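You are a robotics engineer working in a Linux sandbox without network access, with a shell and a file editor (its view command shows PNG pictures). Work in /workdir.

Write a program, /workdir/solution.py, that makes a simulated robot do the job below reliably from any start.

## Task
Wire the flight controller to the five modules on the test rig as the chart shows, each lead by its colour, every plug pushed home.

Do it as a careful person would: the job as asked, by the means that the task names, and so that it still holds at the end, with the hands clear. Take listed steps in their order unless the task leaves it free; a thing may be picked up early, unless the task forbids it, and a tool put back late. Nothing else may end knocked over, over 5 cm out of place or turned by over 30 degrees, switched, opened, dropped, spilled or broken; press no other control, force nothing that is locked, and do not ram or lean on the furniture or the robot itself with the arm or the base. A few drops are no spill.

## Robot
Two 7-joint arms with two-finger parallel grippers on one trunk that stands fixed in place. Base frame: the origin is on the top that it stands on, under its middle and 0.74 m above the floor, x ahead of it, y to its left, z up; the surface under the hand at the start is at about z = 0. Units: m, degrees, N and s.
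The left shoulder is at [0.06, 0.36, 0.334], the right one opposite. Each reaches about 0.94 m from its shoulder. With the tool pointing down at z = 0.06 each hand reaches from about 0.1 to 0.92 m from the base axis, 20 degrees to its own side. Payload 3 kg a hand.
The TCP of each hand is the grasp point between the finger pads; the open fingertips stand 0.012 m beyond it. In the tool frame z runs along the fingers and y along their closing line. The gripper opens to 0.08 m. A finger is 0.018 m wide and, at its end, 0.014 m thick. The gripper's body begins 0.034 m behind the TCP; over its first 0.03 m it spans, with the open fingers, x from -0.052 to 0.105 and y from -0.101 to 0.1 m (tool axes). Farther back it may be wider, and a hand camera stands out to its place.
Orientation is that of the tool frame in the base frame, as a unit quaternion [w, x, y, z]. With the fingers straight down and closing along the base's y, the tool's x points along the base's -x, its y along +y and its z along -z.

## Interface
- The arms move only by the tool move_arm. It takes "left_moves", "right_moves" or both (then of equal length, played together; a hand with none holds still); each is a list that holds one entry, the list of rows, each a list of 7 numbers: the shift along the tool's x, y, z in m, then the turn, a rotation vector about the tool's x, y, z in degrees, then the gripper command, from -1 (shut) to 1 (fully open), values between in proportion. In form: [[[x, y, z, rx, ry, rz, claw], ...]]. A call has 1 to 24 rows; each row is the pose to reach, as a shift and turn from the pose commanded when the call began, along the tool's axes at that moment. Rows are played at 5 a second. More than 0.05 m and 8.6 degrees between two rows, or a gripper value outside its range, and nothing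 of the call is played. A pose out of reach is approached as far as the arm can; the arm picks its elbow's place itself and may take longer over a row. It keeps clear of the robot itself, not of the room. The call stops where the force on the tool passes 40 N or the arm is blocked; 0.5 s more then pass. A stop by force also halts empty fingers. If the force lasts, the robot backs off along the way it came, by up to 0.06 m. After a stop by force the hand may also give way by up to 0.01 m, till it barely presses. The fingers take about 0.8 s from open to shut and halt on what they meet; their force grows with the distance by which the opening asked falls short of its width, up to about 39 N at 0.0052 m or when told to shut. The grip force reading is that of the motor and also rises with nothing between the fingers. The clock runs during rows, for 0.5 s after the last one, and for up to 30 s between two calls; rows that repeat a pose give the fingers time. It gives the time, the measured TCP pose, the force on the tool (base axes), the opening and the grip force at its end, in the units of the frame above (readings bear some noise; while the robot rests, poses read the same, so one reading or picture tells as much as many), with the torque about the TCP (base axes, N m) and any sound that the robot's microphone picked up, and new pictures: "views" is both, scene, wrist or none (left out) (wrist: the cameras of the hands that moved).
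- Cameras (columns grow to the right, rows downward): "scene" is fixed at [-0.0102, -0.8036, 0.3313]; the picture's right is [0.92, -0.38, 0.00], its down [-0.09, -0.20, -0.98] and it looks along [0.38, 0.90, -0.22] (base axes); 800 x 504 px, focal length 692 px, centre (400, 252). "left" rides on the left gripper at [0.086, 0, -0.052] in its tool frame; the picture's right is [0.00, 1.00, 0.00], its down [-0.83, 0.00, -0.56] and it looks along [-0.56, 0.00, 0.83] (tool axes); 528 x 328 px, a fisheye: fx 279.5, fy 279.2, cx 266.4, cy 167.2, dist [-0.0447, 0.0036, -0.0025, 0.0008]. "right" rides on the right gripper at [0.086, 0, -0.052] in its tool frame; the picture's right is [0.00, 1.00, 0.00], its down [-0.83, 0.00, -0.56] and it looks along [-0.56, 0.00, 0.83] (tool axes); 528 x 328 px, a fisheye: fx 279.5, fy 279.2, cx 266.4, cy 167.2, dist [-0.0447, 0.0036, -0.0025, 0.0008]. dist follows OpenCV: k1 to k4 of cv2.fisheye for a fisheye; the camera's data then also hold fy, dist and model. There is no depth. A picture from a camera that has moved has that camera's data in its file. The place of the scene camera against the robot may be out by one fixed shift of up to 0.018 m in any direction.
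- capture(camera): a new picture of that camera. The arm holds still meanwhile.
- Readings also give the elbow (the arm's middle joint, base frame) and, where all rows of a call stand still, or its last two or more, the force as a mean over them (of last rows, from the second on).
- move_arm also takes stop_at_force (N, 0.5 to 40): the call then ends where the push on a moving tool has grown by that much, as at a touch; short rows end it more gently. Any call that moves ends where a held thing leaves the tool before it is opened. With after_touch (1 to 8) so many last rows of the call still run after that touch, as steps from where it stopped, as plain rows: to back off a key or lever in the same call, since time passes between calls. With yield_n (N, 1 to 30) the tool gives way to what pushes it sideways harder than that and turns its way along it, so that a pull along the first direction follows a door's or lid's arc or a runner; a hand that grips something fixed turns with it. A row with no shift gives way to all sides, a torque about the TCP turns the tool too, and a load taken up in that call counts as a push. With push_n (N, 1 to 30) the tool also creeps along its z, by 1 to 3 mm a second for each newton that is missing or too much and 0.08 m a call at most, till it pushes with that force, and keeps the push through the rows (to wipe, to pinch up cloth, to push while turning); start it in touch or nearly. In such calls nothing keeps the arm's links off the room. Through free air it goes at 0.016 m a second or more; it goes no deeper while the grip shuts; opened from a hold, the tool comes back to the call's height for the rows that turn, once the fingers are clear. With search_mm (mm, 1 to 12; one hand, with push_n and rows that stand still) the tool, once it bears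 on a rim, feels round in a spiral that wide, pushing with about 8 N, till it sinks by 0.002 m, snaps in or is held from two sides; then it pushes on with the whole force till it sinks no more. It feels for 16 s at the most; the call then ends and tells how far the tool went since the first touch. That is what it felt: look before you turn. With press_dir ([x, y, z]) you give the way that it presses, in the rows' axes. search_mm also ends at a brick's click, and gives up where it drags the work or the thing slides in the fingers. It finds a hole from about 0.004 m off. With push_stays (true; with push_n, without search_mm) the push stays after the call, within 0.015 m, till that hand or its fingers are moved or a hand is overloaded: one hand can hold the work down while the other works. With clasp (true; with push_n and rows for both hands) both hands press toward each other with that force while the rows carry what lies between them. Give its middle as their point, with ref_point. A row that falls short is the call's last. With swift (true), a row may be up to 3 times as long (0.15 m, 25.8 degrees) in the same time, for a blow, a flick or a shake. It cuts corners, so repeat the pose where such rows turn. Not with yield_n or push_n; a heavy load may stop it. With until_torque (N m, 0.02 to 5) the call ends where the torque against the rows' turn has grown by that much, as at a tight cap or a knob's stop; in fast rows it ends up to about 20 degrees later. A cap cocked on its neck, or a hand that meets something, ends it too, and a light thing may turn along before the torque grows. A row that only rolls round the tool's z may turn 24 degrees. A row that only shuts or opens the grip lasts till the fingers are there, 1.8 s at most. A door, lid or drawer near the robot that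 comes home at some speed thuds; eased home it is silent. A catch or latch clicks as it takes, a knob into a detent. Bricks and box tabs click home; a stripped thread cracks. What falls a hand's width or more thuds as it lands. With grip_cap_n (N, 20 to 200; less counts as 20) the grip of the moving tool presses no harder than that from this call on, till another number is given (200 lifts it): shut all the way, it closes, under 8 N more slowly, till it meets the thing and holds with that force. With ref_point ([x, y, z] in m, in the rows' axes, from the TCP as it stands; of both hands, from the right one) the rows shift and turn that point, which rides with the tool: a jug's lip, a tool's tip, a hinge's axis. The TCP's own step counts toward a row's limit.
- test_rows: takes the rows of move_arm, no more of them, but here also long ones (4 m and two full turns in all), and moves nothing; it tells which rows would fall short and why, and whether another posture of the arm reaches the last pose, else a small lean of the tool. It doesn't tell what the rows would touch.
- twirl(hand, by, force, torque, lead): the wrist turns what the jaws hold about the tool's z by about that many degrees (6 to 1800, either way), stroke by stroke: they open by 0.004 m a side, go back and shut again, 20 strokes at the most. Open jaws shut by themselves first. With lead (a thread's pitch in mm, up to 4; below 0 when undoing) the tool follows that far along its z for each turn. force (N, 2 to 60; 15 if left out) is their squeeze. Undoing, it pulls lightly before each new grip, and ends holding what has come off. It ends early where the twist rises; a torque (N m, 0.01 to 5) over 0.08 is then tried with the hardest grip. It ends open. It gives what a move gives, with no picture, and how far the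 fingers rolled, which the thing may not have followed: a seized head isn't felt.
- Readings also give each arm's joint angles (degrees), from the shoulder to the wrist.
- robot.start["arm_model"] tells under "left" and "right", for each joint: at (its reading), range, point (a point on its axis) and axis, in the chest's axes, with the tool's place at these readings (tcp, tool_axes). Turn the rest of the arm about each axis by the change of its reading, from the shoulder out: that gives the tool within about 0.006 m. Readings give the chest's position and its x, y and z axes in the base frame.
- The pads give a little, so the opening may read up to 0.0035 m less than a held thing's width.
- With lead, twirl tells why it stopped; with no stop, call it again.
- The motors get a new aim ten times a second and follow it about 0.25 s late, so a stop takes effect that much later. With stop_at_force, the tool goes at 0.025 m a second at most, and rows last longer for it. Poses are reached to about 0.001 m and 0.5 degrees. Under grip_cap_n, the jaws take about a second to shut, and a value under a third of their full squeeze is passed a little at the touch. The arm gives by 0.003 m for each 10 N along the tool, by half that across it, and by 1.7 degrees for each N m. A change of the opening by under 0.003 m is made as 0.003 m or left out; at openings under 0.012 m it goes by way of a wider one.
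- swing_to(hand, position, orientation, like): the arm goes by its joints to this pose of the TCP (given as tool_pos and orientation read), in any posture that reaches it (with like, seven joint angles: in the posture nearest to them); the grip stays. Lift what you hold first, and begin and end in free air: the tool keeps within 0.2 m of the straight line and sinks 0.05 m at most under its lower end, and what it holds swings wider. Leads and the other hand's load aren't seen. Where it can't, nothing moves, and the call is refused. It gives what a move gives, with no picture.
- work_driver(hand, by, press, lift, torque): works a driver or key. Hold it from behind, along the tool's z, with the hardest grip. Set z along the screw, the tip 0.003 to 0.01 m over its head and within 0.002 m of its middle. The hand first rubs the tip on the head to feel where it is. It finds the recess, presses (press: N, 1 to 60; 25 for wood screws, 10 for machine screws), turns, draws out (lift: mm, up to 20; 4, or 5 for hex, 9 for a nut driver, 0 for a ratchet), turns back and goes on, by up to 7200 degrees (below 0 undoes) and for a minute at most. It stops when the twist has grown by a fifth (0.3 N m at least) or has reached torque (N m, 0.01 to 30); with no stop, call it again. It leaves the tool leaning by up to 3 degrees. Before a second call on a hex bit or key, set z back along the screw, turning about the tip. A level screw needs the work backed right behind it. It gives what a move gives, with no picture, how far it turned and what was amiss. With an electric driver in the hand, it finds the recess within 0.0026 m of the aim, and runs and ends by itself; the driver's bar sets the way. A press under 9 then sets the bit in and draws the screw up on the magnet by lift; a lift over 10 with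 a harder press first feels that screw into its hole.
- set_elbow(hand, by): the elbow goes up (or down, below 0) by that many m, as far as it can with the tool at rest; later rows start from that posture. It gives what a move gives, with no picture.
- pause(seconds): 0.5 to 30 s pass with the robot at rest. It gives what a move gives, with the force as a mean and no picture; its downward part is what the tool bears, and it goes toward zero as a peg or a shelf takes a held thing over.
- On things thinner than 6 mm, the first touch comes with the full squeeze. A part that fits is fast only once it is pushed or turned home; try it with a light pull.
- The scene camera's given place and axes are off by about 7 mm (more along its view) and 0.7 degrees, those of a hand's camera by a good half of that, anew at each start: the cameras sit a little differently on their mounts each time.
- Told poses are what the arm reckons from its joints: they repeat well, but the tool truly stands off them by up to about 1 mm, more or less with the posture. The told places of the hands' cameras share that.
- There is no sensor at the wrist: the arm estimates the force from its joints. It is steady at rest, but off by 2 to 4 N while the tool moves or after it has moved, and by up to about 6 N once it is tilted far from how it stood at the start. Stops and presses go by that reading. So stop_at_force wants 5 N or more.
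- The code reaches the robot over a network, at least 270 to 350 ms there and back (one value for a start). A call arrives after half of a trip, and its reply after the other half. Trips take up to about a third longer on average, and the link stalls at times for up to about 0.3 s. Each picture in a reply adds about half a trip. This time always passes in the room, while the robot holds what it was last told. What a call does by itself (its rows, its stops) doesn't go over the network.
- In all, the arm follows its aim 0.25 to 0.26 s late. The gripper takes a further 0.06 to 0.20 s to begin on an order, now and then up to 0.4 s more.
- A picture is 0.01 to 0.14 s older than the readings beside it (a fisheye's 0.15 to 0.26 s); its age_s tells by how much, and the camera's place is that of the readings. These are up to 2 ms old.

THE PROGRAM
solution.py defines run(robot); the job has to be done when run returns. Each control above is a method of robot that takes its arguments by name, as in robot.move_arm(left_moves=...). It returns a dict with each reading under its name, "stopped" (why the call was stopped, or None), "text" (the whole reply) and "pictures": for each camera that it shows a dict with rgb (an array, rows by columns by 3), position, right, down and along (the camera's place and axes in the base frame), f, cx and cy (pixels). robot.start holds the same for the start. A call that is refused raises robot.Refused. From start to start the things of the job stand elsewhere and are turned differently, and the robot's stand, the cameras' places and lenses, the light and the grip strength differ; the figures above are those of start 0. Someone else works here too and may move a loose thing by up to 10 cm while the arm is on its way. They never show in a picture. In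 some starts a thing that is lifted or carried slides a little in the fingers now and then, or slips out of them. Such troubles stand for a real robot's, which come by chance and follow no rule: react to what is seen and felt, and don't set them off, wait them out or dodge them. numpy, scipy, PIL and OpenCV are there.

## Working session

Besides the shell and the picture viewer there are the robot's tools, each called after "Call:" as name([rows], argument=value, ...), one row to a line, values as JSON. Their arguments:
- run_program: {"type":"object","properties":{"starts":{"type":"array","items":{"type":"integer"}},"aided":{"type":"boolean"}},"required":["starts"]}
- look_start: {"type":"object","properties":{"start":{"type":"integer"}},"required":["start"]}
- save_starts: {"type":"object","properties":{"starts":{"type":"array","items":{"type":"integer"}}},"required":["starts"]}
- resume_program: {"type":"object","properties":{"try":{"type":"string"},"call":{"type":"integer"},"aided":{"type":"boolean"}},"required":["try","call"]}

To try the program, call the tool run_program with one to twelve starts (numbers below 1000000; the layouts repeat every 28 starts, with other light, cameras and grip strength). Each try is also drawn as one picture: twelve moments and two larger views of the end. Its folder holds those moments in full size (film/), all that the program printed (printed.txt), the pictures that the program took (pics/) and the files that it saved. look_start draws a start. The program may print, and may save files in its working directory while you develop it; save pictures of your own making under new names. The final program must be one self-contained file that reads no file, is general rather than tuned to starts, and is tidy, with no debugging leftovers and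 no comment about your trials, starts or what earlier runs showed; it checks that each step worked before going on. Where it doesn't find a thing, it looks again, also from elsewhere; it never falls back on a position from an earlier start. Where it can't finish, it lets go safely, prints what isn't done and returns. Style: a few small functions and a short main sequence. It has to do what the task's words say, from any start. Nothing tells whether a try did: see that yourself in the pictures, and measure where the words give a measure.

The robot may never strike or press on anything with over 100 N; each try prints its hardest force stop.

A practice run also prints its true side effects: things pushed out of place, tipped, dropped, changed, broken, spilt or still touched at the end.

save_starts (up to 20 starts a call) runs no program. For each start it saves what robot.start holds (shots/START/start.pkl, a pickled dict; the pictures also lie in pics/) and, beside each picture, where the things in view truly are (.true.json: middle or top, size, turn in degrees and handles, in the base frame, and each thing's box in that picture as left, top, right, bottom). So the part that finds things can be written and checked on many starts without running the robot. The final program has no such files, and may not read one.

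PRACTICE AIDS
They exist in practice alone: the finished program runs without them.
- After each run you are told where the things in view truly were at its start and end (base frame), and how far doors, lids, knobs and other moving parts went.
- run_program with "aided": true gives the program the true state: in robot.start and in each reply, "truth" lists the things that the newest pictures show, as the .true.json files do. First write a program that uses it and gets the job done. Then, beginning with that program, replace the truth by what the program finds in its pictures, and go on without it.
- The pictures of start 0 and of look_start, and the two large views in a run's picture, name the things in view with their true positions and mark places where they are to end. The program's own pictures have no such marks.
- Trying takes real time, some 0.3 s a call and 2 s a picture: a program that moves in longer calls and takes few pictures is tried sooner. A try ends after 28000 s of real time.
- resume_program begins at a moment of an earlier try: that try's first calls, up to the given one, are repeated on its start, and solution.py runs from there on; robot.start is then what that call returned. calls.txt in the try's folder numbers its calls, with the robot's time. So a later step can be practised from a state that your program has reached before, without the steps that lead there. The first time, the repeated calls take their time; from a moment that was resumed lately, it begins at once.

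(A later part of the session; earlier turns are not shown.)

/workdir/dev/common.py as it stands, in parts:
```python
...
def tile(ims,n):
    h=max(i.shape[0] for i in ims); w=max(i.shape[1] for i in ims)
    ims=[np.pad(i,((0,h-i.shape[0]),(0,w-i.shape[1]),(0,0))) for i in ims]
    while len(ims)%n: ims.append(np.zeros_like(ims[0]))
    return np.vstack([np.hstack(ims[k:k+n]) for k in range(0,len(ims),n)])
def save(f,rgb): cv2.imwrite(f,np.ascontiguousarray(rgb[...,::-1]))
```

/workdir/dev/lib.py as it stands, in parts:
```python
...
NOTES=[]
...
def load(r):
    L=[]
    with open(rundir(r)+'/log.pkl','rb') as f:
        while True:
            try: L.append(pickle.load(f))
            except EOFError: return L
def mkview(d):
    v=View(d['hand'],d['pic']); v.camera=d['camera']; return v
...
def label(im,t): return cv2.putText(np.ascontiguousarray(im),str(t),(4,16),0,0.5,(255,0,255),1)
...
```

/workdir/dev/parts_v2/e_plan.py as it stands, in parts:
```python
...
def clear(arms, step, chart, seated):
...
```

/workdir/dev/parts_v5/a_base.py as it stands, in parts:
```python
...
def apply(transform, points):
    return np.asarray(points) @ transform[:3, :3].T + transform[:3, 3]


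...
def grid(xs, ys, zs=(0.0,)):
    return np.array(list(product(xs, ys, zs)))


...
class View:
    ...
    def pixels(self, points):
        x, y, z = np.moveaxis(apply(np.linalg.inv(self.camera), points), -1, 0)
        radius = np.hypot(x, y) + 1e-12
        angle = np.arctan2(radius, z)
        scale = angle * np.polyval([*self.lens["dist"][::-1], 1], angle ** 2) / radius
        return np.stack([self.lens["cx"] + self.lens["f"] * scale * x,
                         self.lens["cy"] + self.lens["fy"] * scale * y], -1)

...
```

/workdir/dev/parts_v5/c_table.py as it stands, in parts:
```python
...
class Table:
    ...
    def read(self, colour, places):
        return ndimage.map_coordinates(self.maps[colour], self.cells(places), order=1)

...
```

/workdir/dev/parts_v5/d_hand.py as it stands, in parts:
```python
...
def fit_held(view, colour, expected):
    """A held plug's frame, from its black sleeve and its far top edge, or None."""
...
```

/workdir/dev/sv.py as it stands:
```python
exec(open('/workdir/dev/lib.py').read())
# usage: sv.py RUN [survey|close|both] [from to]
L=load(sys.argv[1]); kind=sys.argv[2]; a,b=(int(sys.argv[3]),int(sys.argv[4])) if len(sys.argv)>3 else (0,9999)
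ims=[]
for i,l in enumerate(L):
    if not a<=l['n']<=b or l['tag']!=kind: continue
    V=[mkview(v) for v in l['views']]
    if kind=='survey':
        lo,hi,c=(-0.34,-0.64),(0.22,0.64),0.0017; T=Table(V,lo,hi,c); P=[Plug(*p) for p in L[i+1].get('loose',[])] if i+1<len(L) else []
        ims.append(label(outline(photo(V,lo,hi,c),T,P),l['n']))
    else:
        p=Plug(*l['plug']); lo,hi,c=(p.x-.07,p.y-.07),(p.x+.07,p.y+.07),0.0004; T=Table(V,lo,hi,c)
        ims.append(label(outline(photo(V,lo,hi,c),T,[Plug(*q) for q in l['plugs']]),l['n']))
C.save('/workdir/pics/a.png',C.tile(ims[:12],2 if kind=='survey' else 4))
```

```bash
cd /workdir && cat > dev/hv.py <<'E'
exec(open('/workdir/dev/lib.py').read())
# usage: hv.py RUN:from:to[:count] ... : held plugs with the fitted outline
def crop(v,T,E,k=4,w=84,mark=True):
    c=v.pixels(apply(E,[0.006,0,0.003])).round().astype(int); o=(c-w//2).clip(0,[527-w,327-w])
    im=cv2.resize((v.rgb[o[1]:o[1]+w,o[0]:o[0]+w]*150).clip(0,255).astype(np.uint8),None,fx=k,fy=k,interpolation=cv2.INTER_CUBIC)
    if T is not None and mark:
        for pts in (grid((-.013,.013),(-.009,.009),(.007,)),grid((.023,),(-.006,.006),(.002,)),grid((-.013,),(0,),(0,))):
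            for q in v.pixels(apply(T,pts)): cv2.circle(im,tuple(((q-o+.5)*k-.5).round().astype(int).tolist()),2,(255,0,255),-1)
    return im
if __name__=='__main__':
    ims=[]
    for a in sys.argv[1:]:
        r,lo,hi,*n=a.split(':'); L=[l for l in load(r) if l['tag']=='held' and int(lo)<=l['n']<=int(hi)][:int(n[0]) if n else 99]
        for l in L:
            v=mkview(l['views'][0]); NOTES.clear(); T=fit_held(v,l['colour'],l['expected'])
            ims.append(label(crop(v,T,l['expected']),'%s:%d p%.0f z%.1f'%(r[9:],l['n'],l['pitch'],l['back'][1])))
    C.save('/workdir/pics/a.png',C.tile(ims,5))
E
for s in 117 118 127 130 135; do echo "== $s"; python3 dev/tl.py 025_start$s | sed 's/nohole/nh/g' | grep -E "=> [^A]|!!|thud" | cut -c1-250; done
python3 dev/hv.py 025_start131:155:285 025_start131:553:600:4 025_start131:713:740:2 025_start118:190:225:2 025_start127:170:200:2 025_start130:300:370:3
```

```text
== 117
155 .......... L0 $0.8 y(-43,-205,17) L/25/0 7 ^-155,105 !reach(s at the shoulder)) [172>-55,-135,160 short70 F1,2,0] !reach(s at the shoulder)) [173>-55,-135,75 short151 F0,0,0] !reach(s at the shoulder)) !reach(s at the shoulder)) !reach(s at the s
187 .......... L0 $0.1 y(-67,-16,-8) L/12/0 7 ^-95,105 held(0,0.3,11.6) nh nh nh !f feel-9 held(0.15,-5.7,4.4) nh nh nh !!42N nh => the yellow plug has turned in the 
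564 ####.####. L8 $3.9 r(136,512,26) L/25/0 9 ^-200,5 held(0.15,3.9,-5.6) !!41N !f feel2.73 !f feel-0.128 SNAP18/-20.9
== 118
155 .......... L0 $0.3 y(-116,-204,10) L/0/0 7 ^-155,105 nh nh nh !f feel-9.26 held(0.3,-6,4.8) nh !f feel-3.92 held(0.45,-3.15,2.6) => the yellow plug has turned in the 
== 127
155 .......... L0 $1.4 y(-133,-234,-32) L/0/0 7 ^-155,105 nh nh nh nh !f feel-12.2 held(0,-9,6) nh => the yellow plug has turned in the 
400 ..#..####. L5 $1.4 g(-209,139,125) R/12/0 1 g13.2 !f [413>-178,158,28 short4 F1,1,4] => the fingers did not close on the g
422 ..#..####. L5 $3 g(-194,145,120) R/22/0 1 g13.2 => the fingers did not close on the g
540 .###.####. L7 $1.1 b(-121,270,95) R/25/0 0 g13.4 => the fingers did not close on the b
== 130
304 .##..#.#.. L4 $2 w(134,513,29) L/22/0 8 ^-95,-35 held(0.75,-9,22) !f [328>-193,-90,16 short9 F2,-1,1] => the white plug has turned in the f
338 .##..#.#.. L4 $0.8 w(-101,1,-7) R/0/0 6 ^-95,-270 crowd[0.24 0] held(0.15,-8.25,5.4) !f [362>-128,-175,13 short3 F-1,0,0] => the white plug has turned in the f
446 .##..#.##. L5 $1.8 w(-88,18,54) L/12/-25 6 crowd[0 0.19] g5.5 => the fingers did not close on the w
467 .##..#.##. L5 $2.1 w(-66,16,57) L/25/-25 6 nh nh nh nh held(1.65,5.25,0.2) nh nh !f feel4.73 nh nh nh nh nh nh !f feel-0.16 nh nh nh nh nh nh !f feel0.0983 nh nh nh nh nh nh !f feel-0.0859 nh nh nh nh nh nh !f feel-0.0303 nh nh nh => the white pl
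773 #########. L9 $7.3 r(-102,-213,-50) R/0/0 9 crowd[0.12 0.03] !f [780>-98,-202,27 short19 F-1,0,0] => something was in the way of the fi
== 135
491 #########. L9 $1.9 r(-88,-268,-69) L/22/25 9 held(-0.45,1.95,14) !f feel0.772 held(1.65,6.3,-22) nh held(-1.35,-5.1,10.6) held(-0.3,-0.75,18.4) !f feel-0.517 held(1.35,6.3,-5.8) nh held(1.65,6.15,-11.8) nh held(1.5,6.45,-5.6) nh held(-0.15,-0.15,
```

View /workdir/pics/a.png

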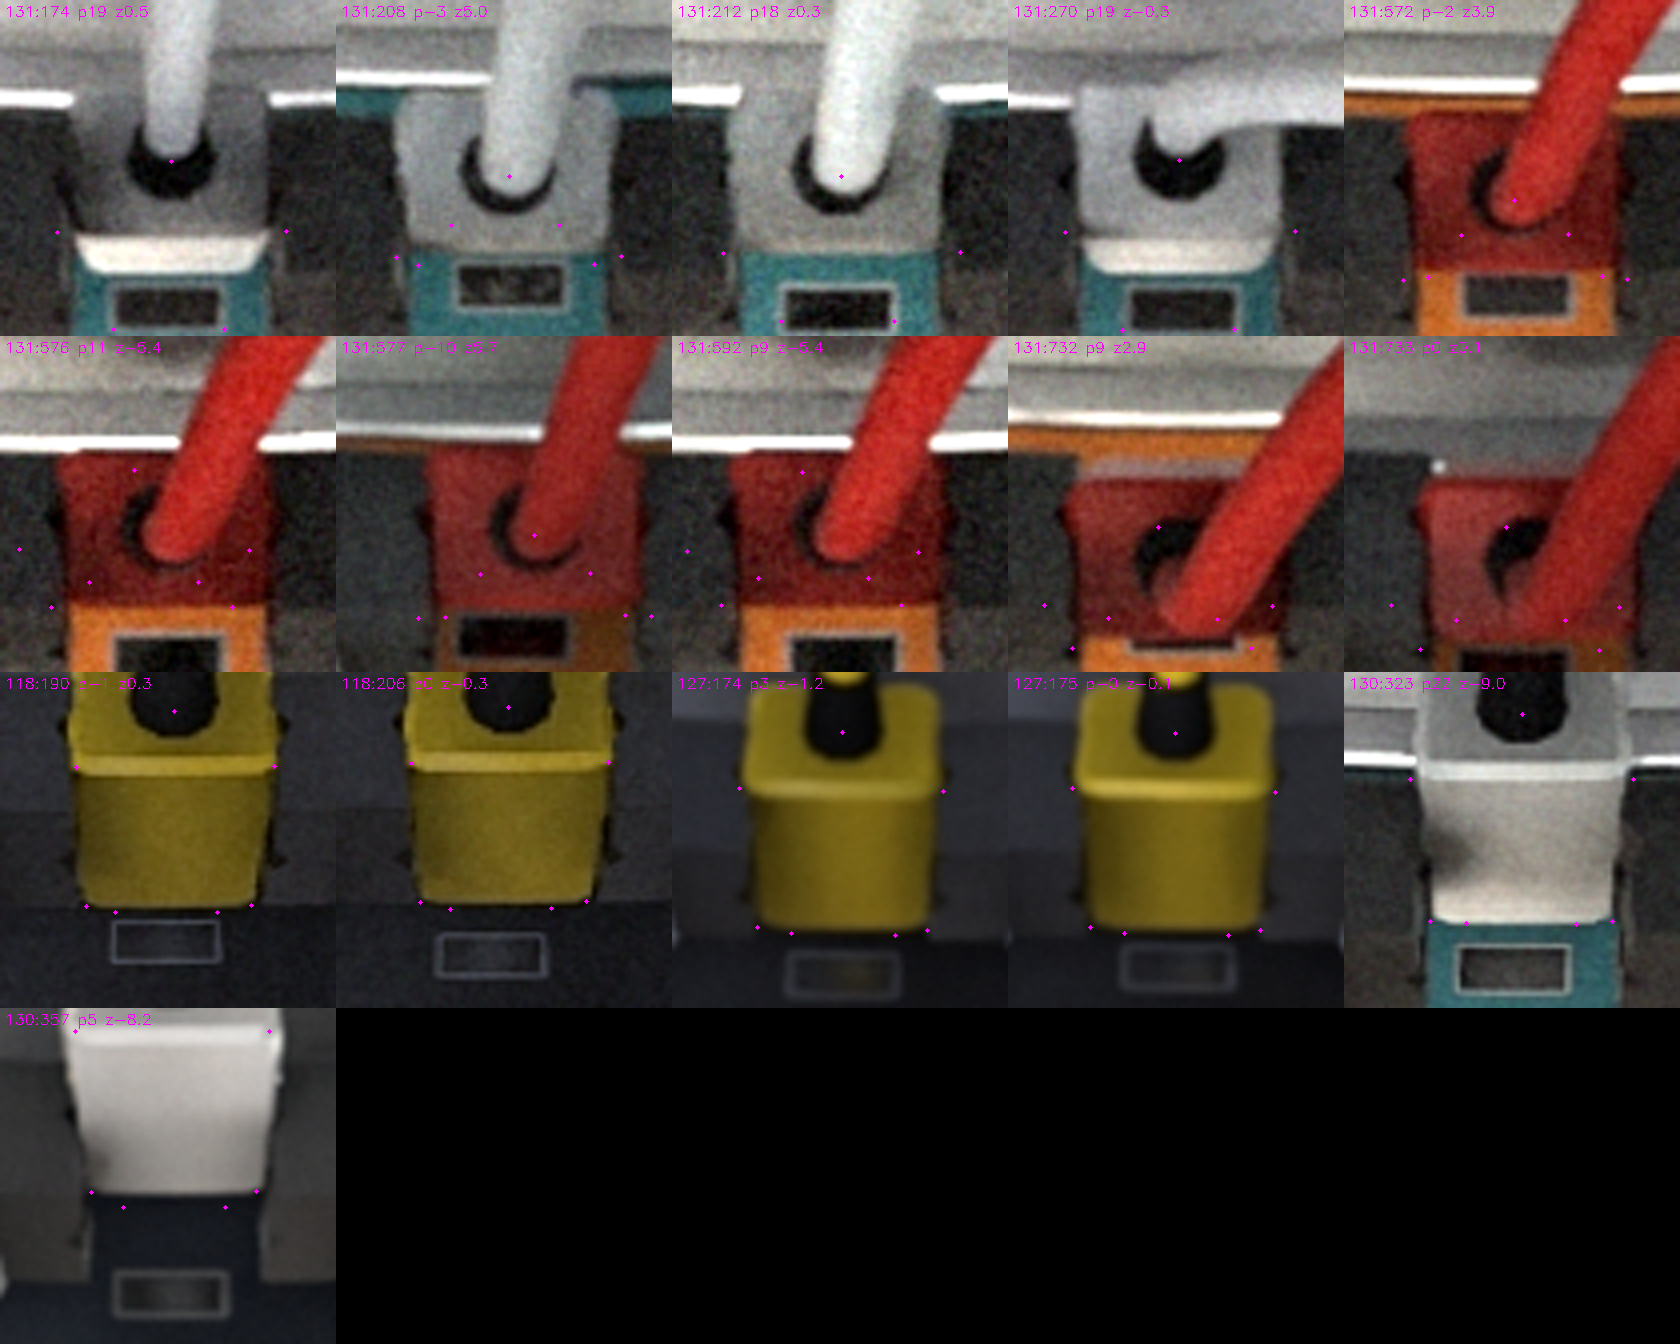

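```bash
cd /workdir && python3 dev/hv.py 025_start124:665:760:3 025_start124:767:810:2 025_start124:865:960:3 025_start124:994:1090:5 025_start124:1118:1200:3 025_start124:1234:1260:1 025_start124:1316:1380:3 && cp pics/a.png pics/b.png && python3 dev/sv.py 025_start124 survey 490 870
```

```text
(no output)
```

View /workdir/pics/b.png

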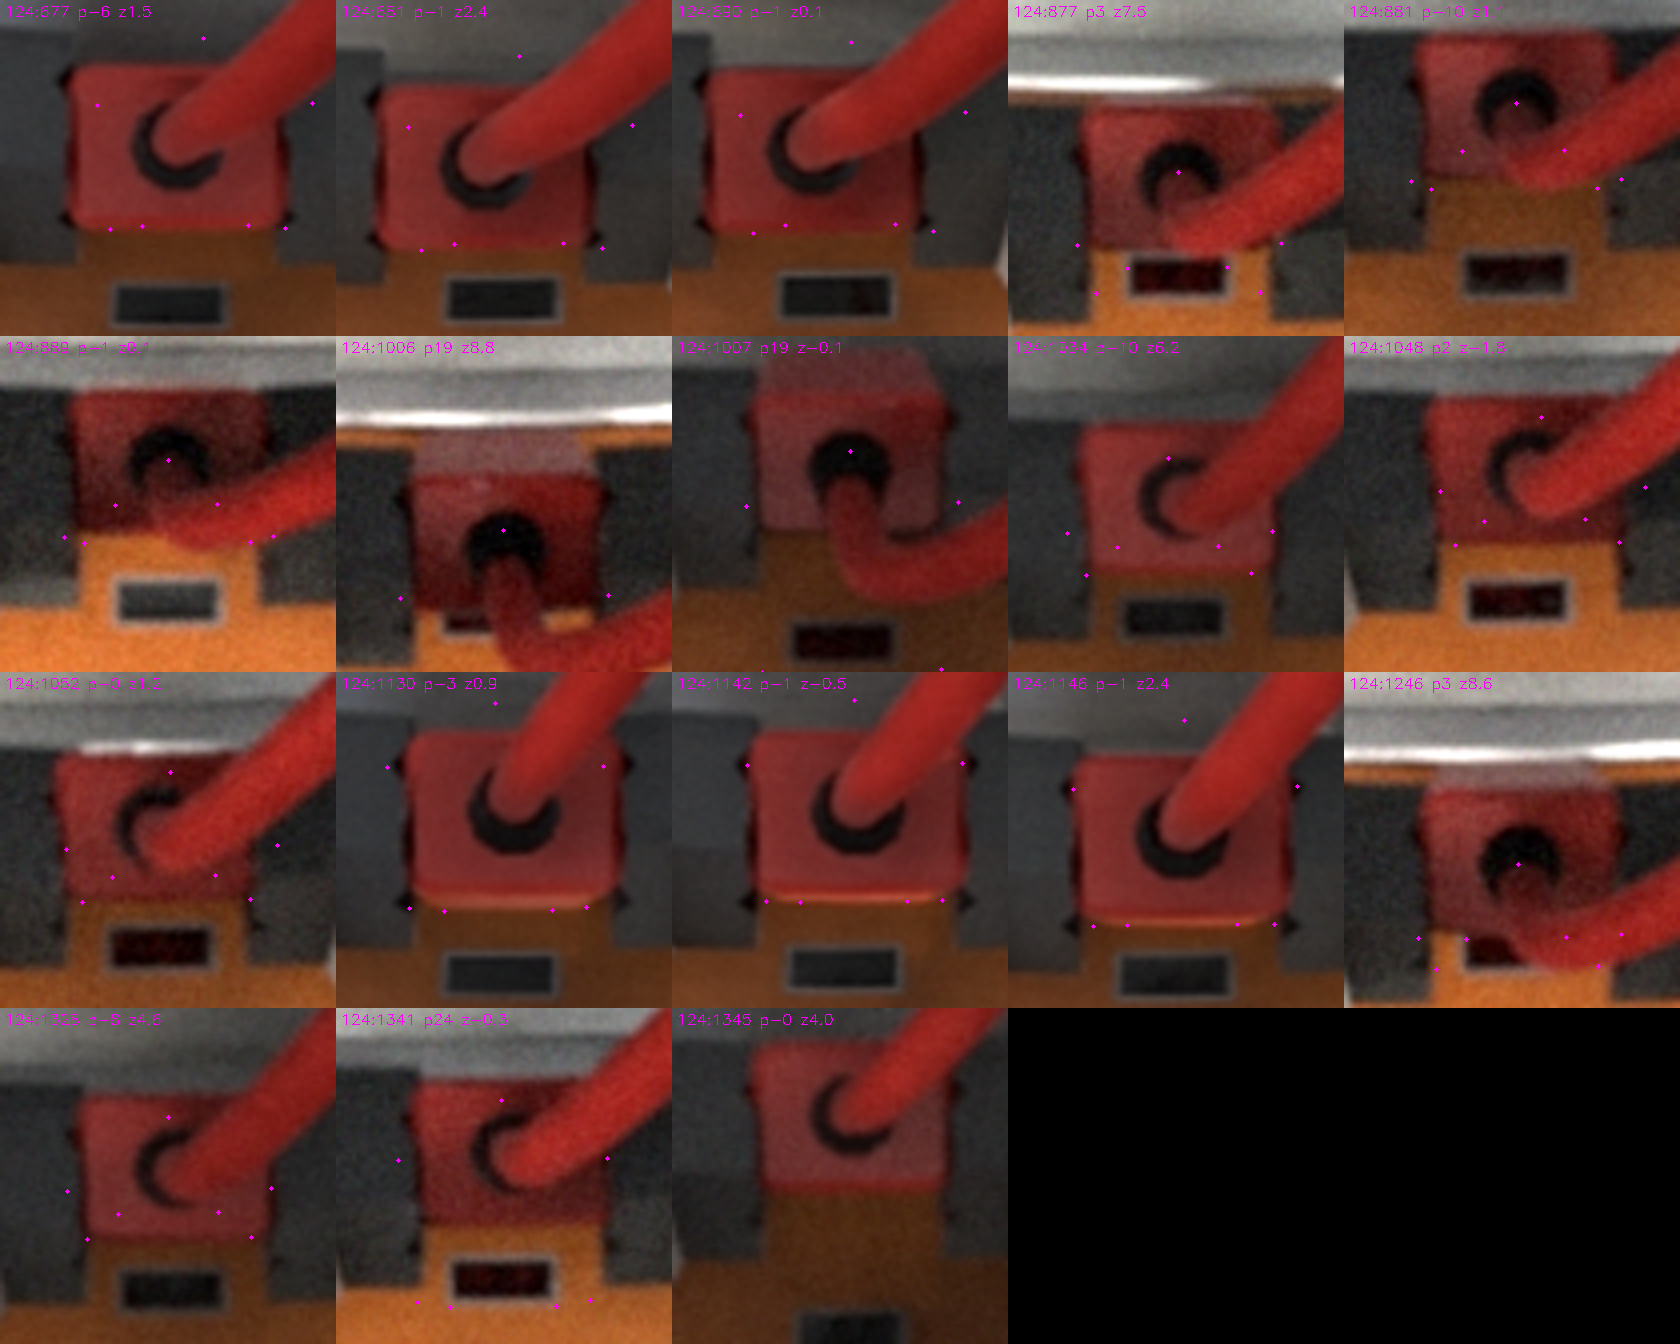

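View /workdir/pics/a.png

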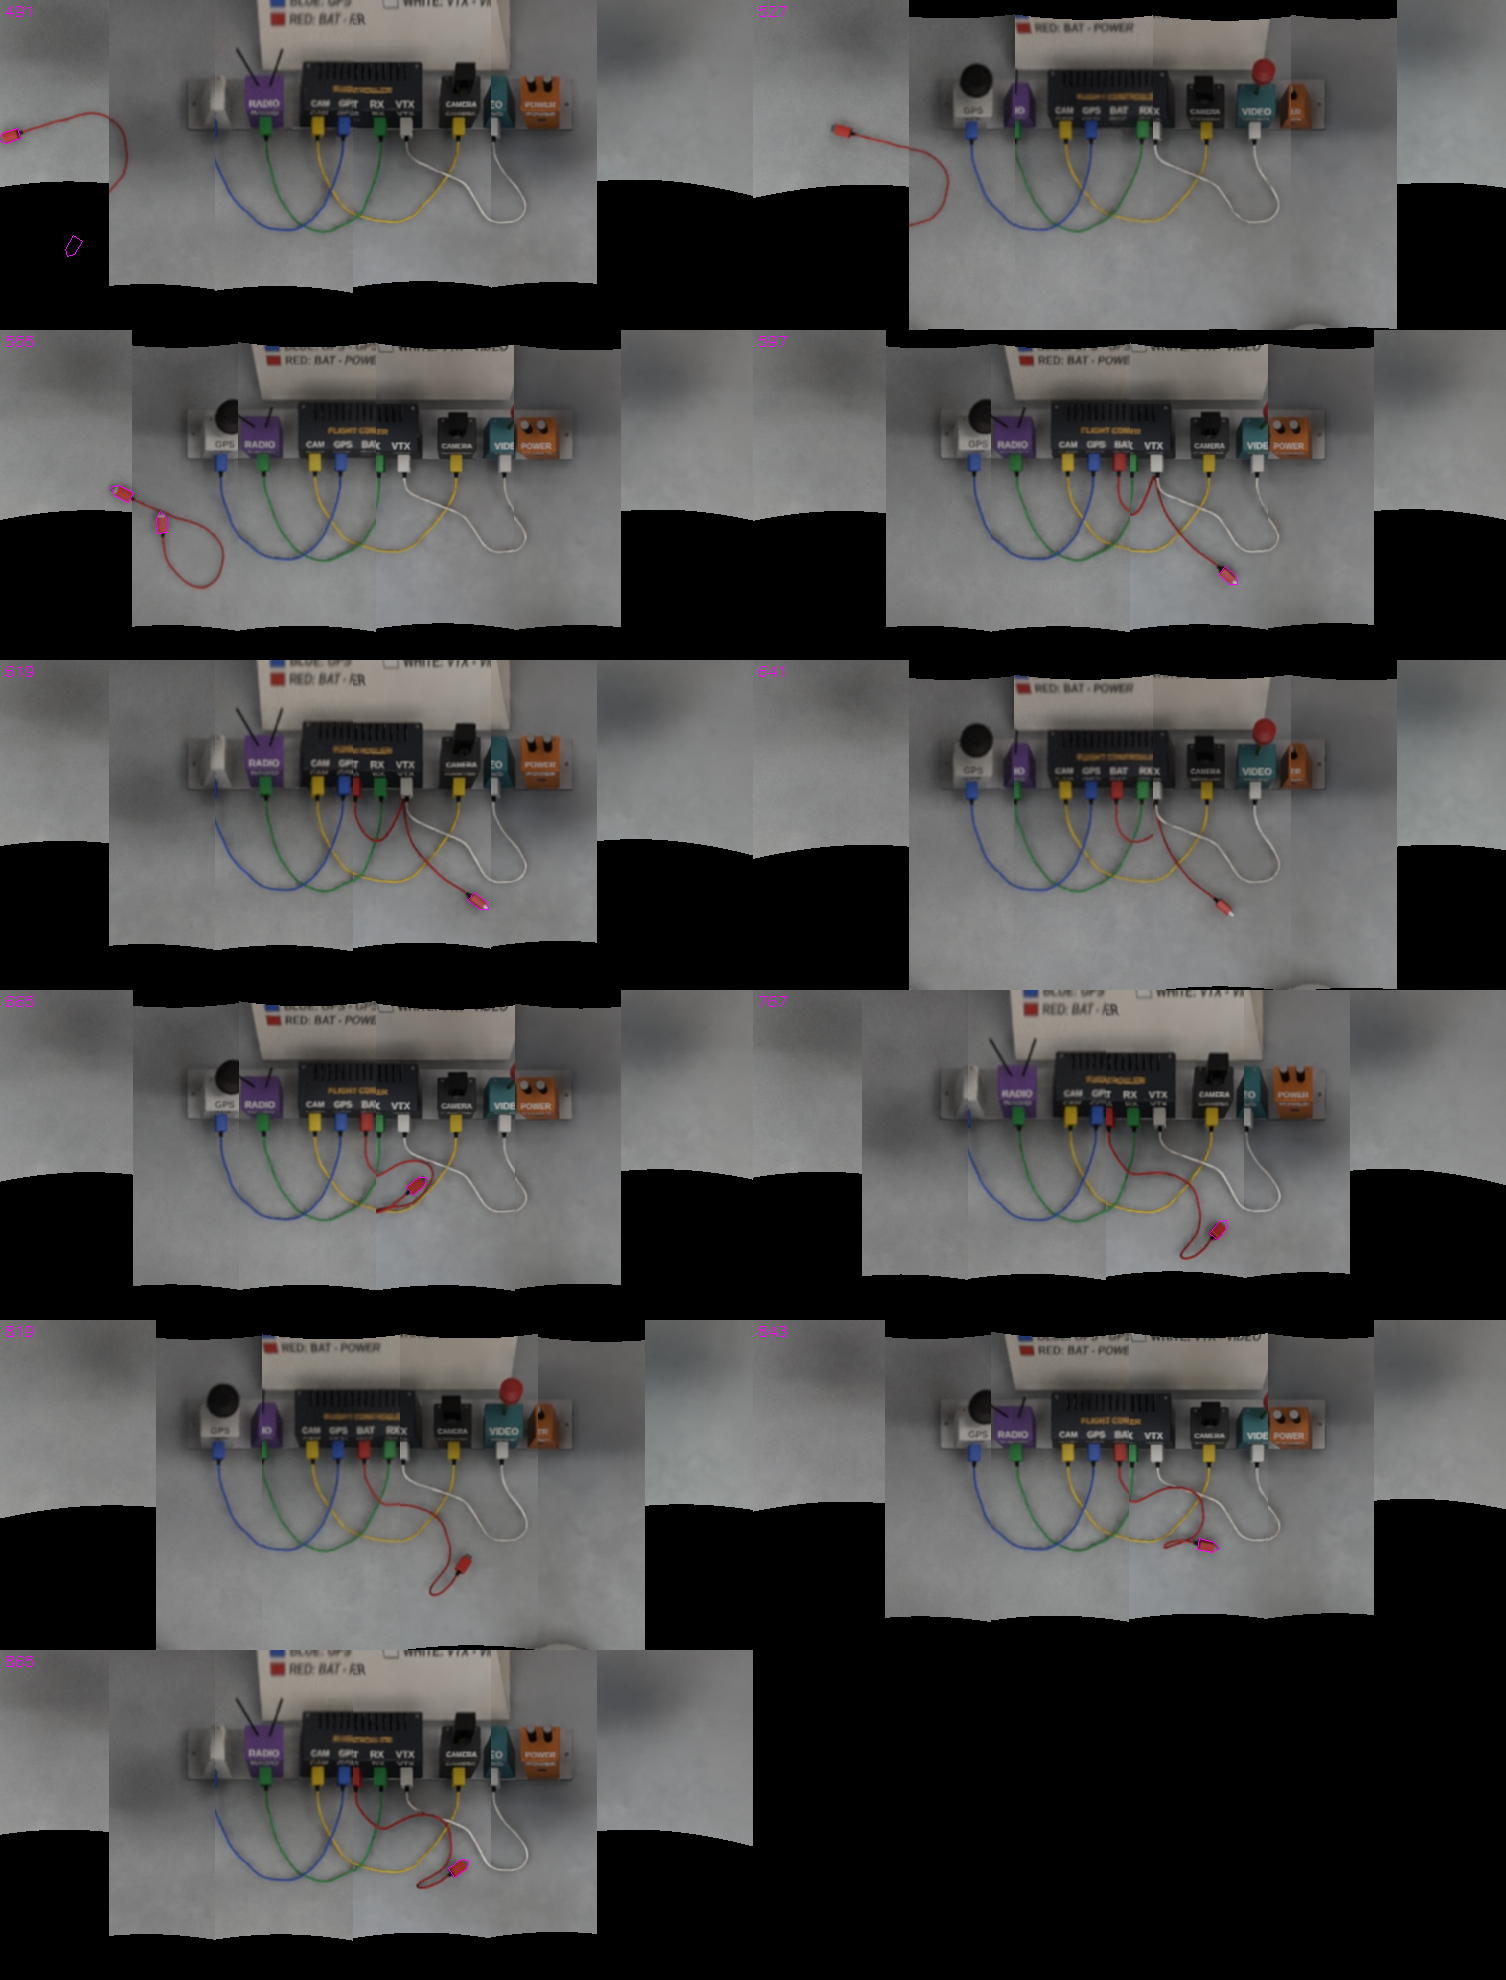

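```bash
cd /workdir && awk '$1>=168 && $1<=200' runs/025_start118/notes.txt | cut -c1-170 | head -32; echo; awk '$1>=155 && $1<=174' runs/025_start117/notes.txt | grep -v options | cut -c1-250; echo;  awk '$1>=530 && $1<=546' runs/025_start131/notes.txt | cut -c1-150
```

```text
173 carried J:71 38 -15 104 15 39 47
174 held back:[-0.3 1.05] pitch:-2.4 edge:0.665 colour:yellow
174 sight hole:None J:69 43 -14 101 16 37 46
175 held back:[0 0.15] pitch:0 edge:0.648 colour:yellow
175 sight hole:None J:71 43 -15 102 15 35 47
176 held back:[-0.15 -0.45] pitch:0.2 edge:0.659 colour:yellow
176 sight hole:None J:71 43 -15 102 15 34 48
180 push depth:-0.371 force:[-12.1 4.1 0.5] snap:False
181 push depth:-0.039 force:[-16.2 5.3 2.6] snap:False
182 push depth:0.183 force:[-21.5 7.9 2.3] snap:False
185 held back:[0 -0.15] pitch:0.2 edge:0.679 colour:yellow
185 sight hole:[0 -0.069 -0.233] J:71 43 -15 102 15 34 48
187    ! move_arm stopped in row 8 (left hand): the force on the tool changed by as much as was asked; the commanded pose now lies on the row's line, as far along as the 
187 feel touched:True depth:-9.26
189 held back:[0.3 -6] pitch:4.8 edge:0.648 colour:yellow
189 sight hole:None J:71 43 -14 103 15 34 48
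190 held back:[0 0.3] pitch:-0.6 edge:0.643 colour:yellow
190 sight hole:[0 -0.0703 -0.245] J:68 42 -12 101 17 39 45
194 push depth:2.99 force:[2.1 1.2 -0.1] snap:False
195 push depth:5.31 force:[1.5 1.5 0.4] snap:False
196 push depth:8.01 force:[2.1 0.8 0.4] snap:False
197 push depth:8.89 force:[-1 1.1 0] snap:False
198 push depth:8.84 force:[-6.9 2.4 1.2] snap:False
199 push depth:8.84 force:[-12.5 4.2 3.2] snap:False
200 push depth:8.99 force:[-17.6 5.8 4.6] snap:False

155 survey outs:(None None None None None None None None None None) latched:0 J:9 -5 -2 133 3 81 5 | -9 -5 4 133 -2 81 -4 t:529
158 close plugs:(y(-42,-204,19 s1.40)) plug:y(-43,-205,17 s1.25)
159 step step:y(-43,-205,17 s1.25) left/25/0 7 ^-155,105
159 pick grasp:left/25/0 gap:0.0015 entry:0 crowd:[0 0]
164 gripped width:0.017 plug:y(-42,-204,19 s1.40) grasp:left/25/0 J:83 57 -23 85 -8 39 95
172    ! move_arm  ['left hand out of reach, approached as far as the arm can: row 5 (row 5: joint 1 at its end (1 is at the shoulder); short by 0.007 m and 3.0 degrees)']
172    ! move missed left:([-0.055 -0.135 0.16] [0.0051 -0.0178 0.0685 -14 0.137 -30] [1.1 2 -0.7])
173    ! move_arm  ['left hand out of reach, approached as far as the arm can: row 1 (row 1: joint 1 at its end (1 is at the shoulder); short by 0.03 m and 6.0 degrees)']
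173    ! move missed left:([-0.055 -0.135 0.075] [0.0399 -0.0186 0.145 -14 0.0234 -30.1] [0.799 0.901 -0.1])
174    ! move_arm  ['left hand out of reach, approached as far as the arm can: row 3 (row 3: joint 1 at its end (1 is at the shoulder); short by 0.006 m and 0.0 degrees)']

530 carried J:92 45 -32 105 -2 24 71
531 held back:[-0.15 0.3] pitch:-1.2 edge:0.319 colour:blue
531 sight hole:[0 -0.558 -0.0968] J:89 51 -30 103 -1 21 72
534 push depth:1.78 force:[-2 1.1 1.3] snap:False
535 push depth:2.76 force:[-6.4 -1.9 2.5] snap:False
536 push depth:3.06 force:[-9.7 -2.9 2.9] snap:False
537 push depth:3.66 force:[-13.7 -4.49 3.6] snap:False
538 push depth:5.24 force:[-16.9 -5.09 4.5] snap:False
539 push depth:6.14 force:[-20 -7.29 5.3] snap:False
540 push depth:6.12 force:[-25.1 -8.19 6.1] snap:False
541    ! move_arm stopped in row 3 (right hand): the force on the tool passed its limit at 40 N (the readings are from after the stop); the commanded 
541 push depth:10.1 force:[1.3 0.199 1.5] snap:True
```

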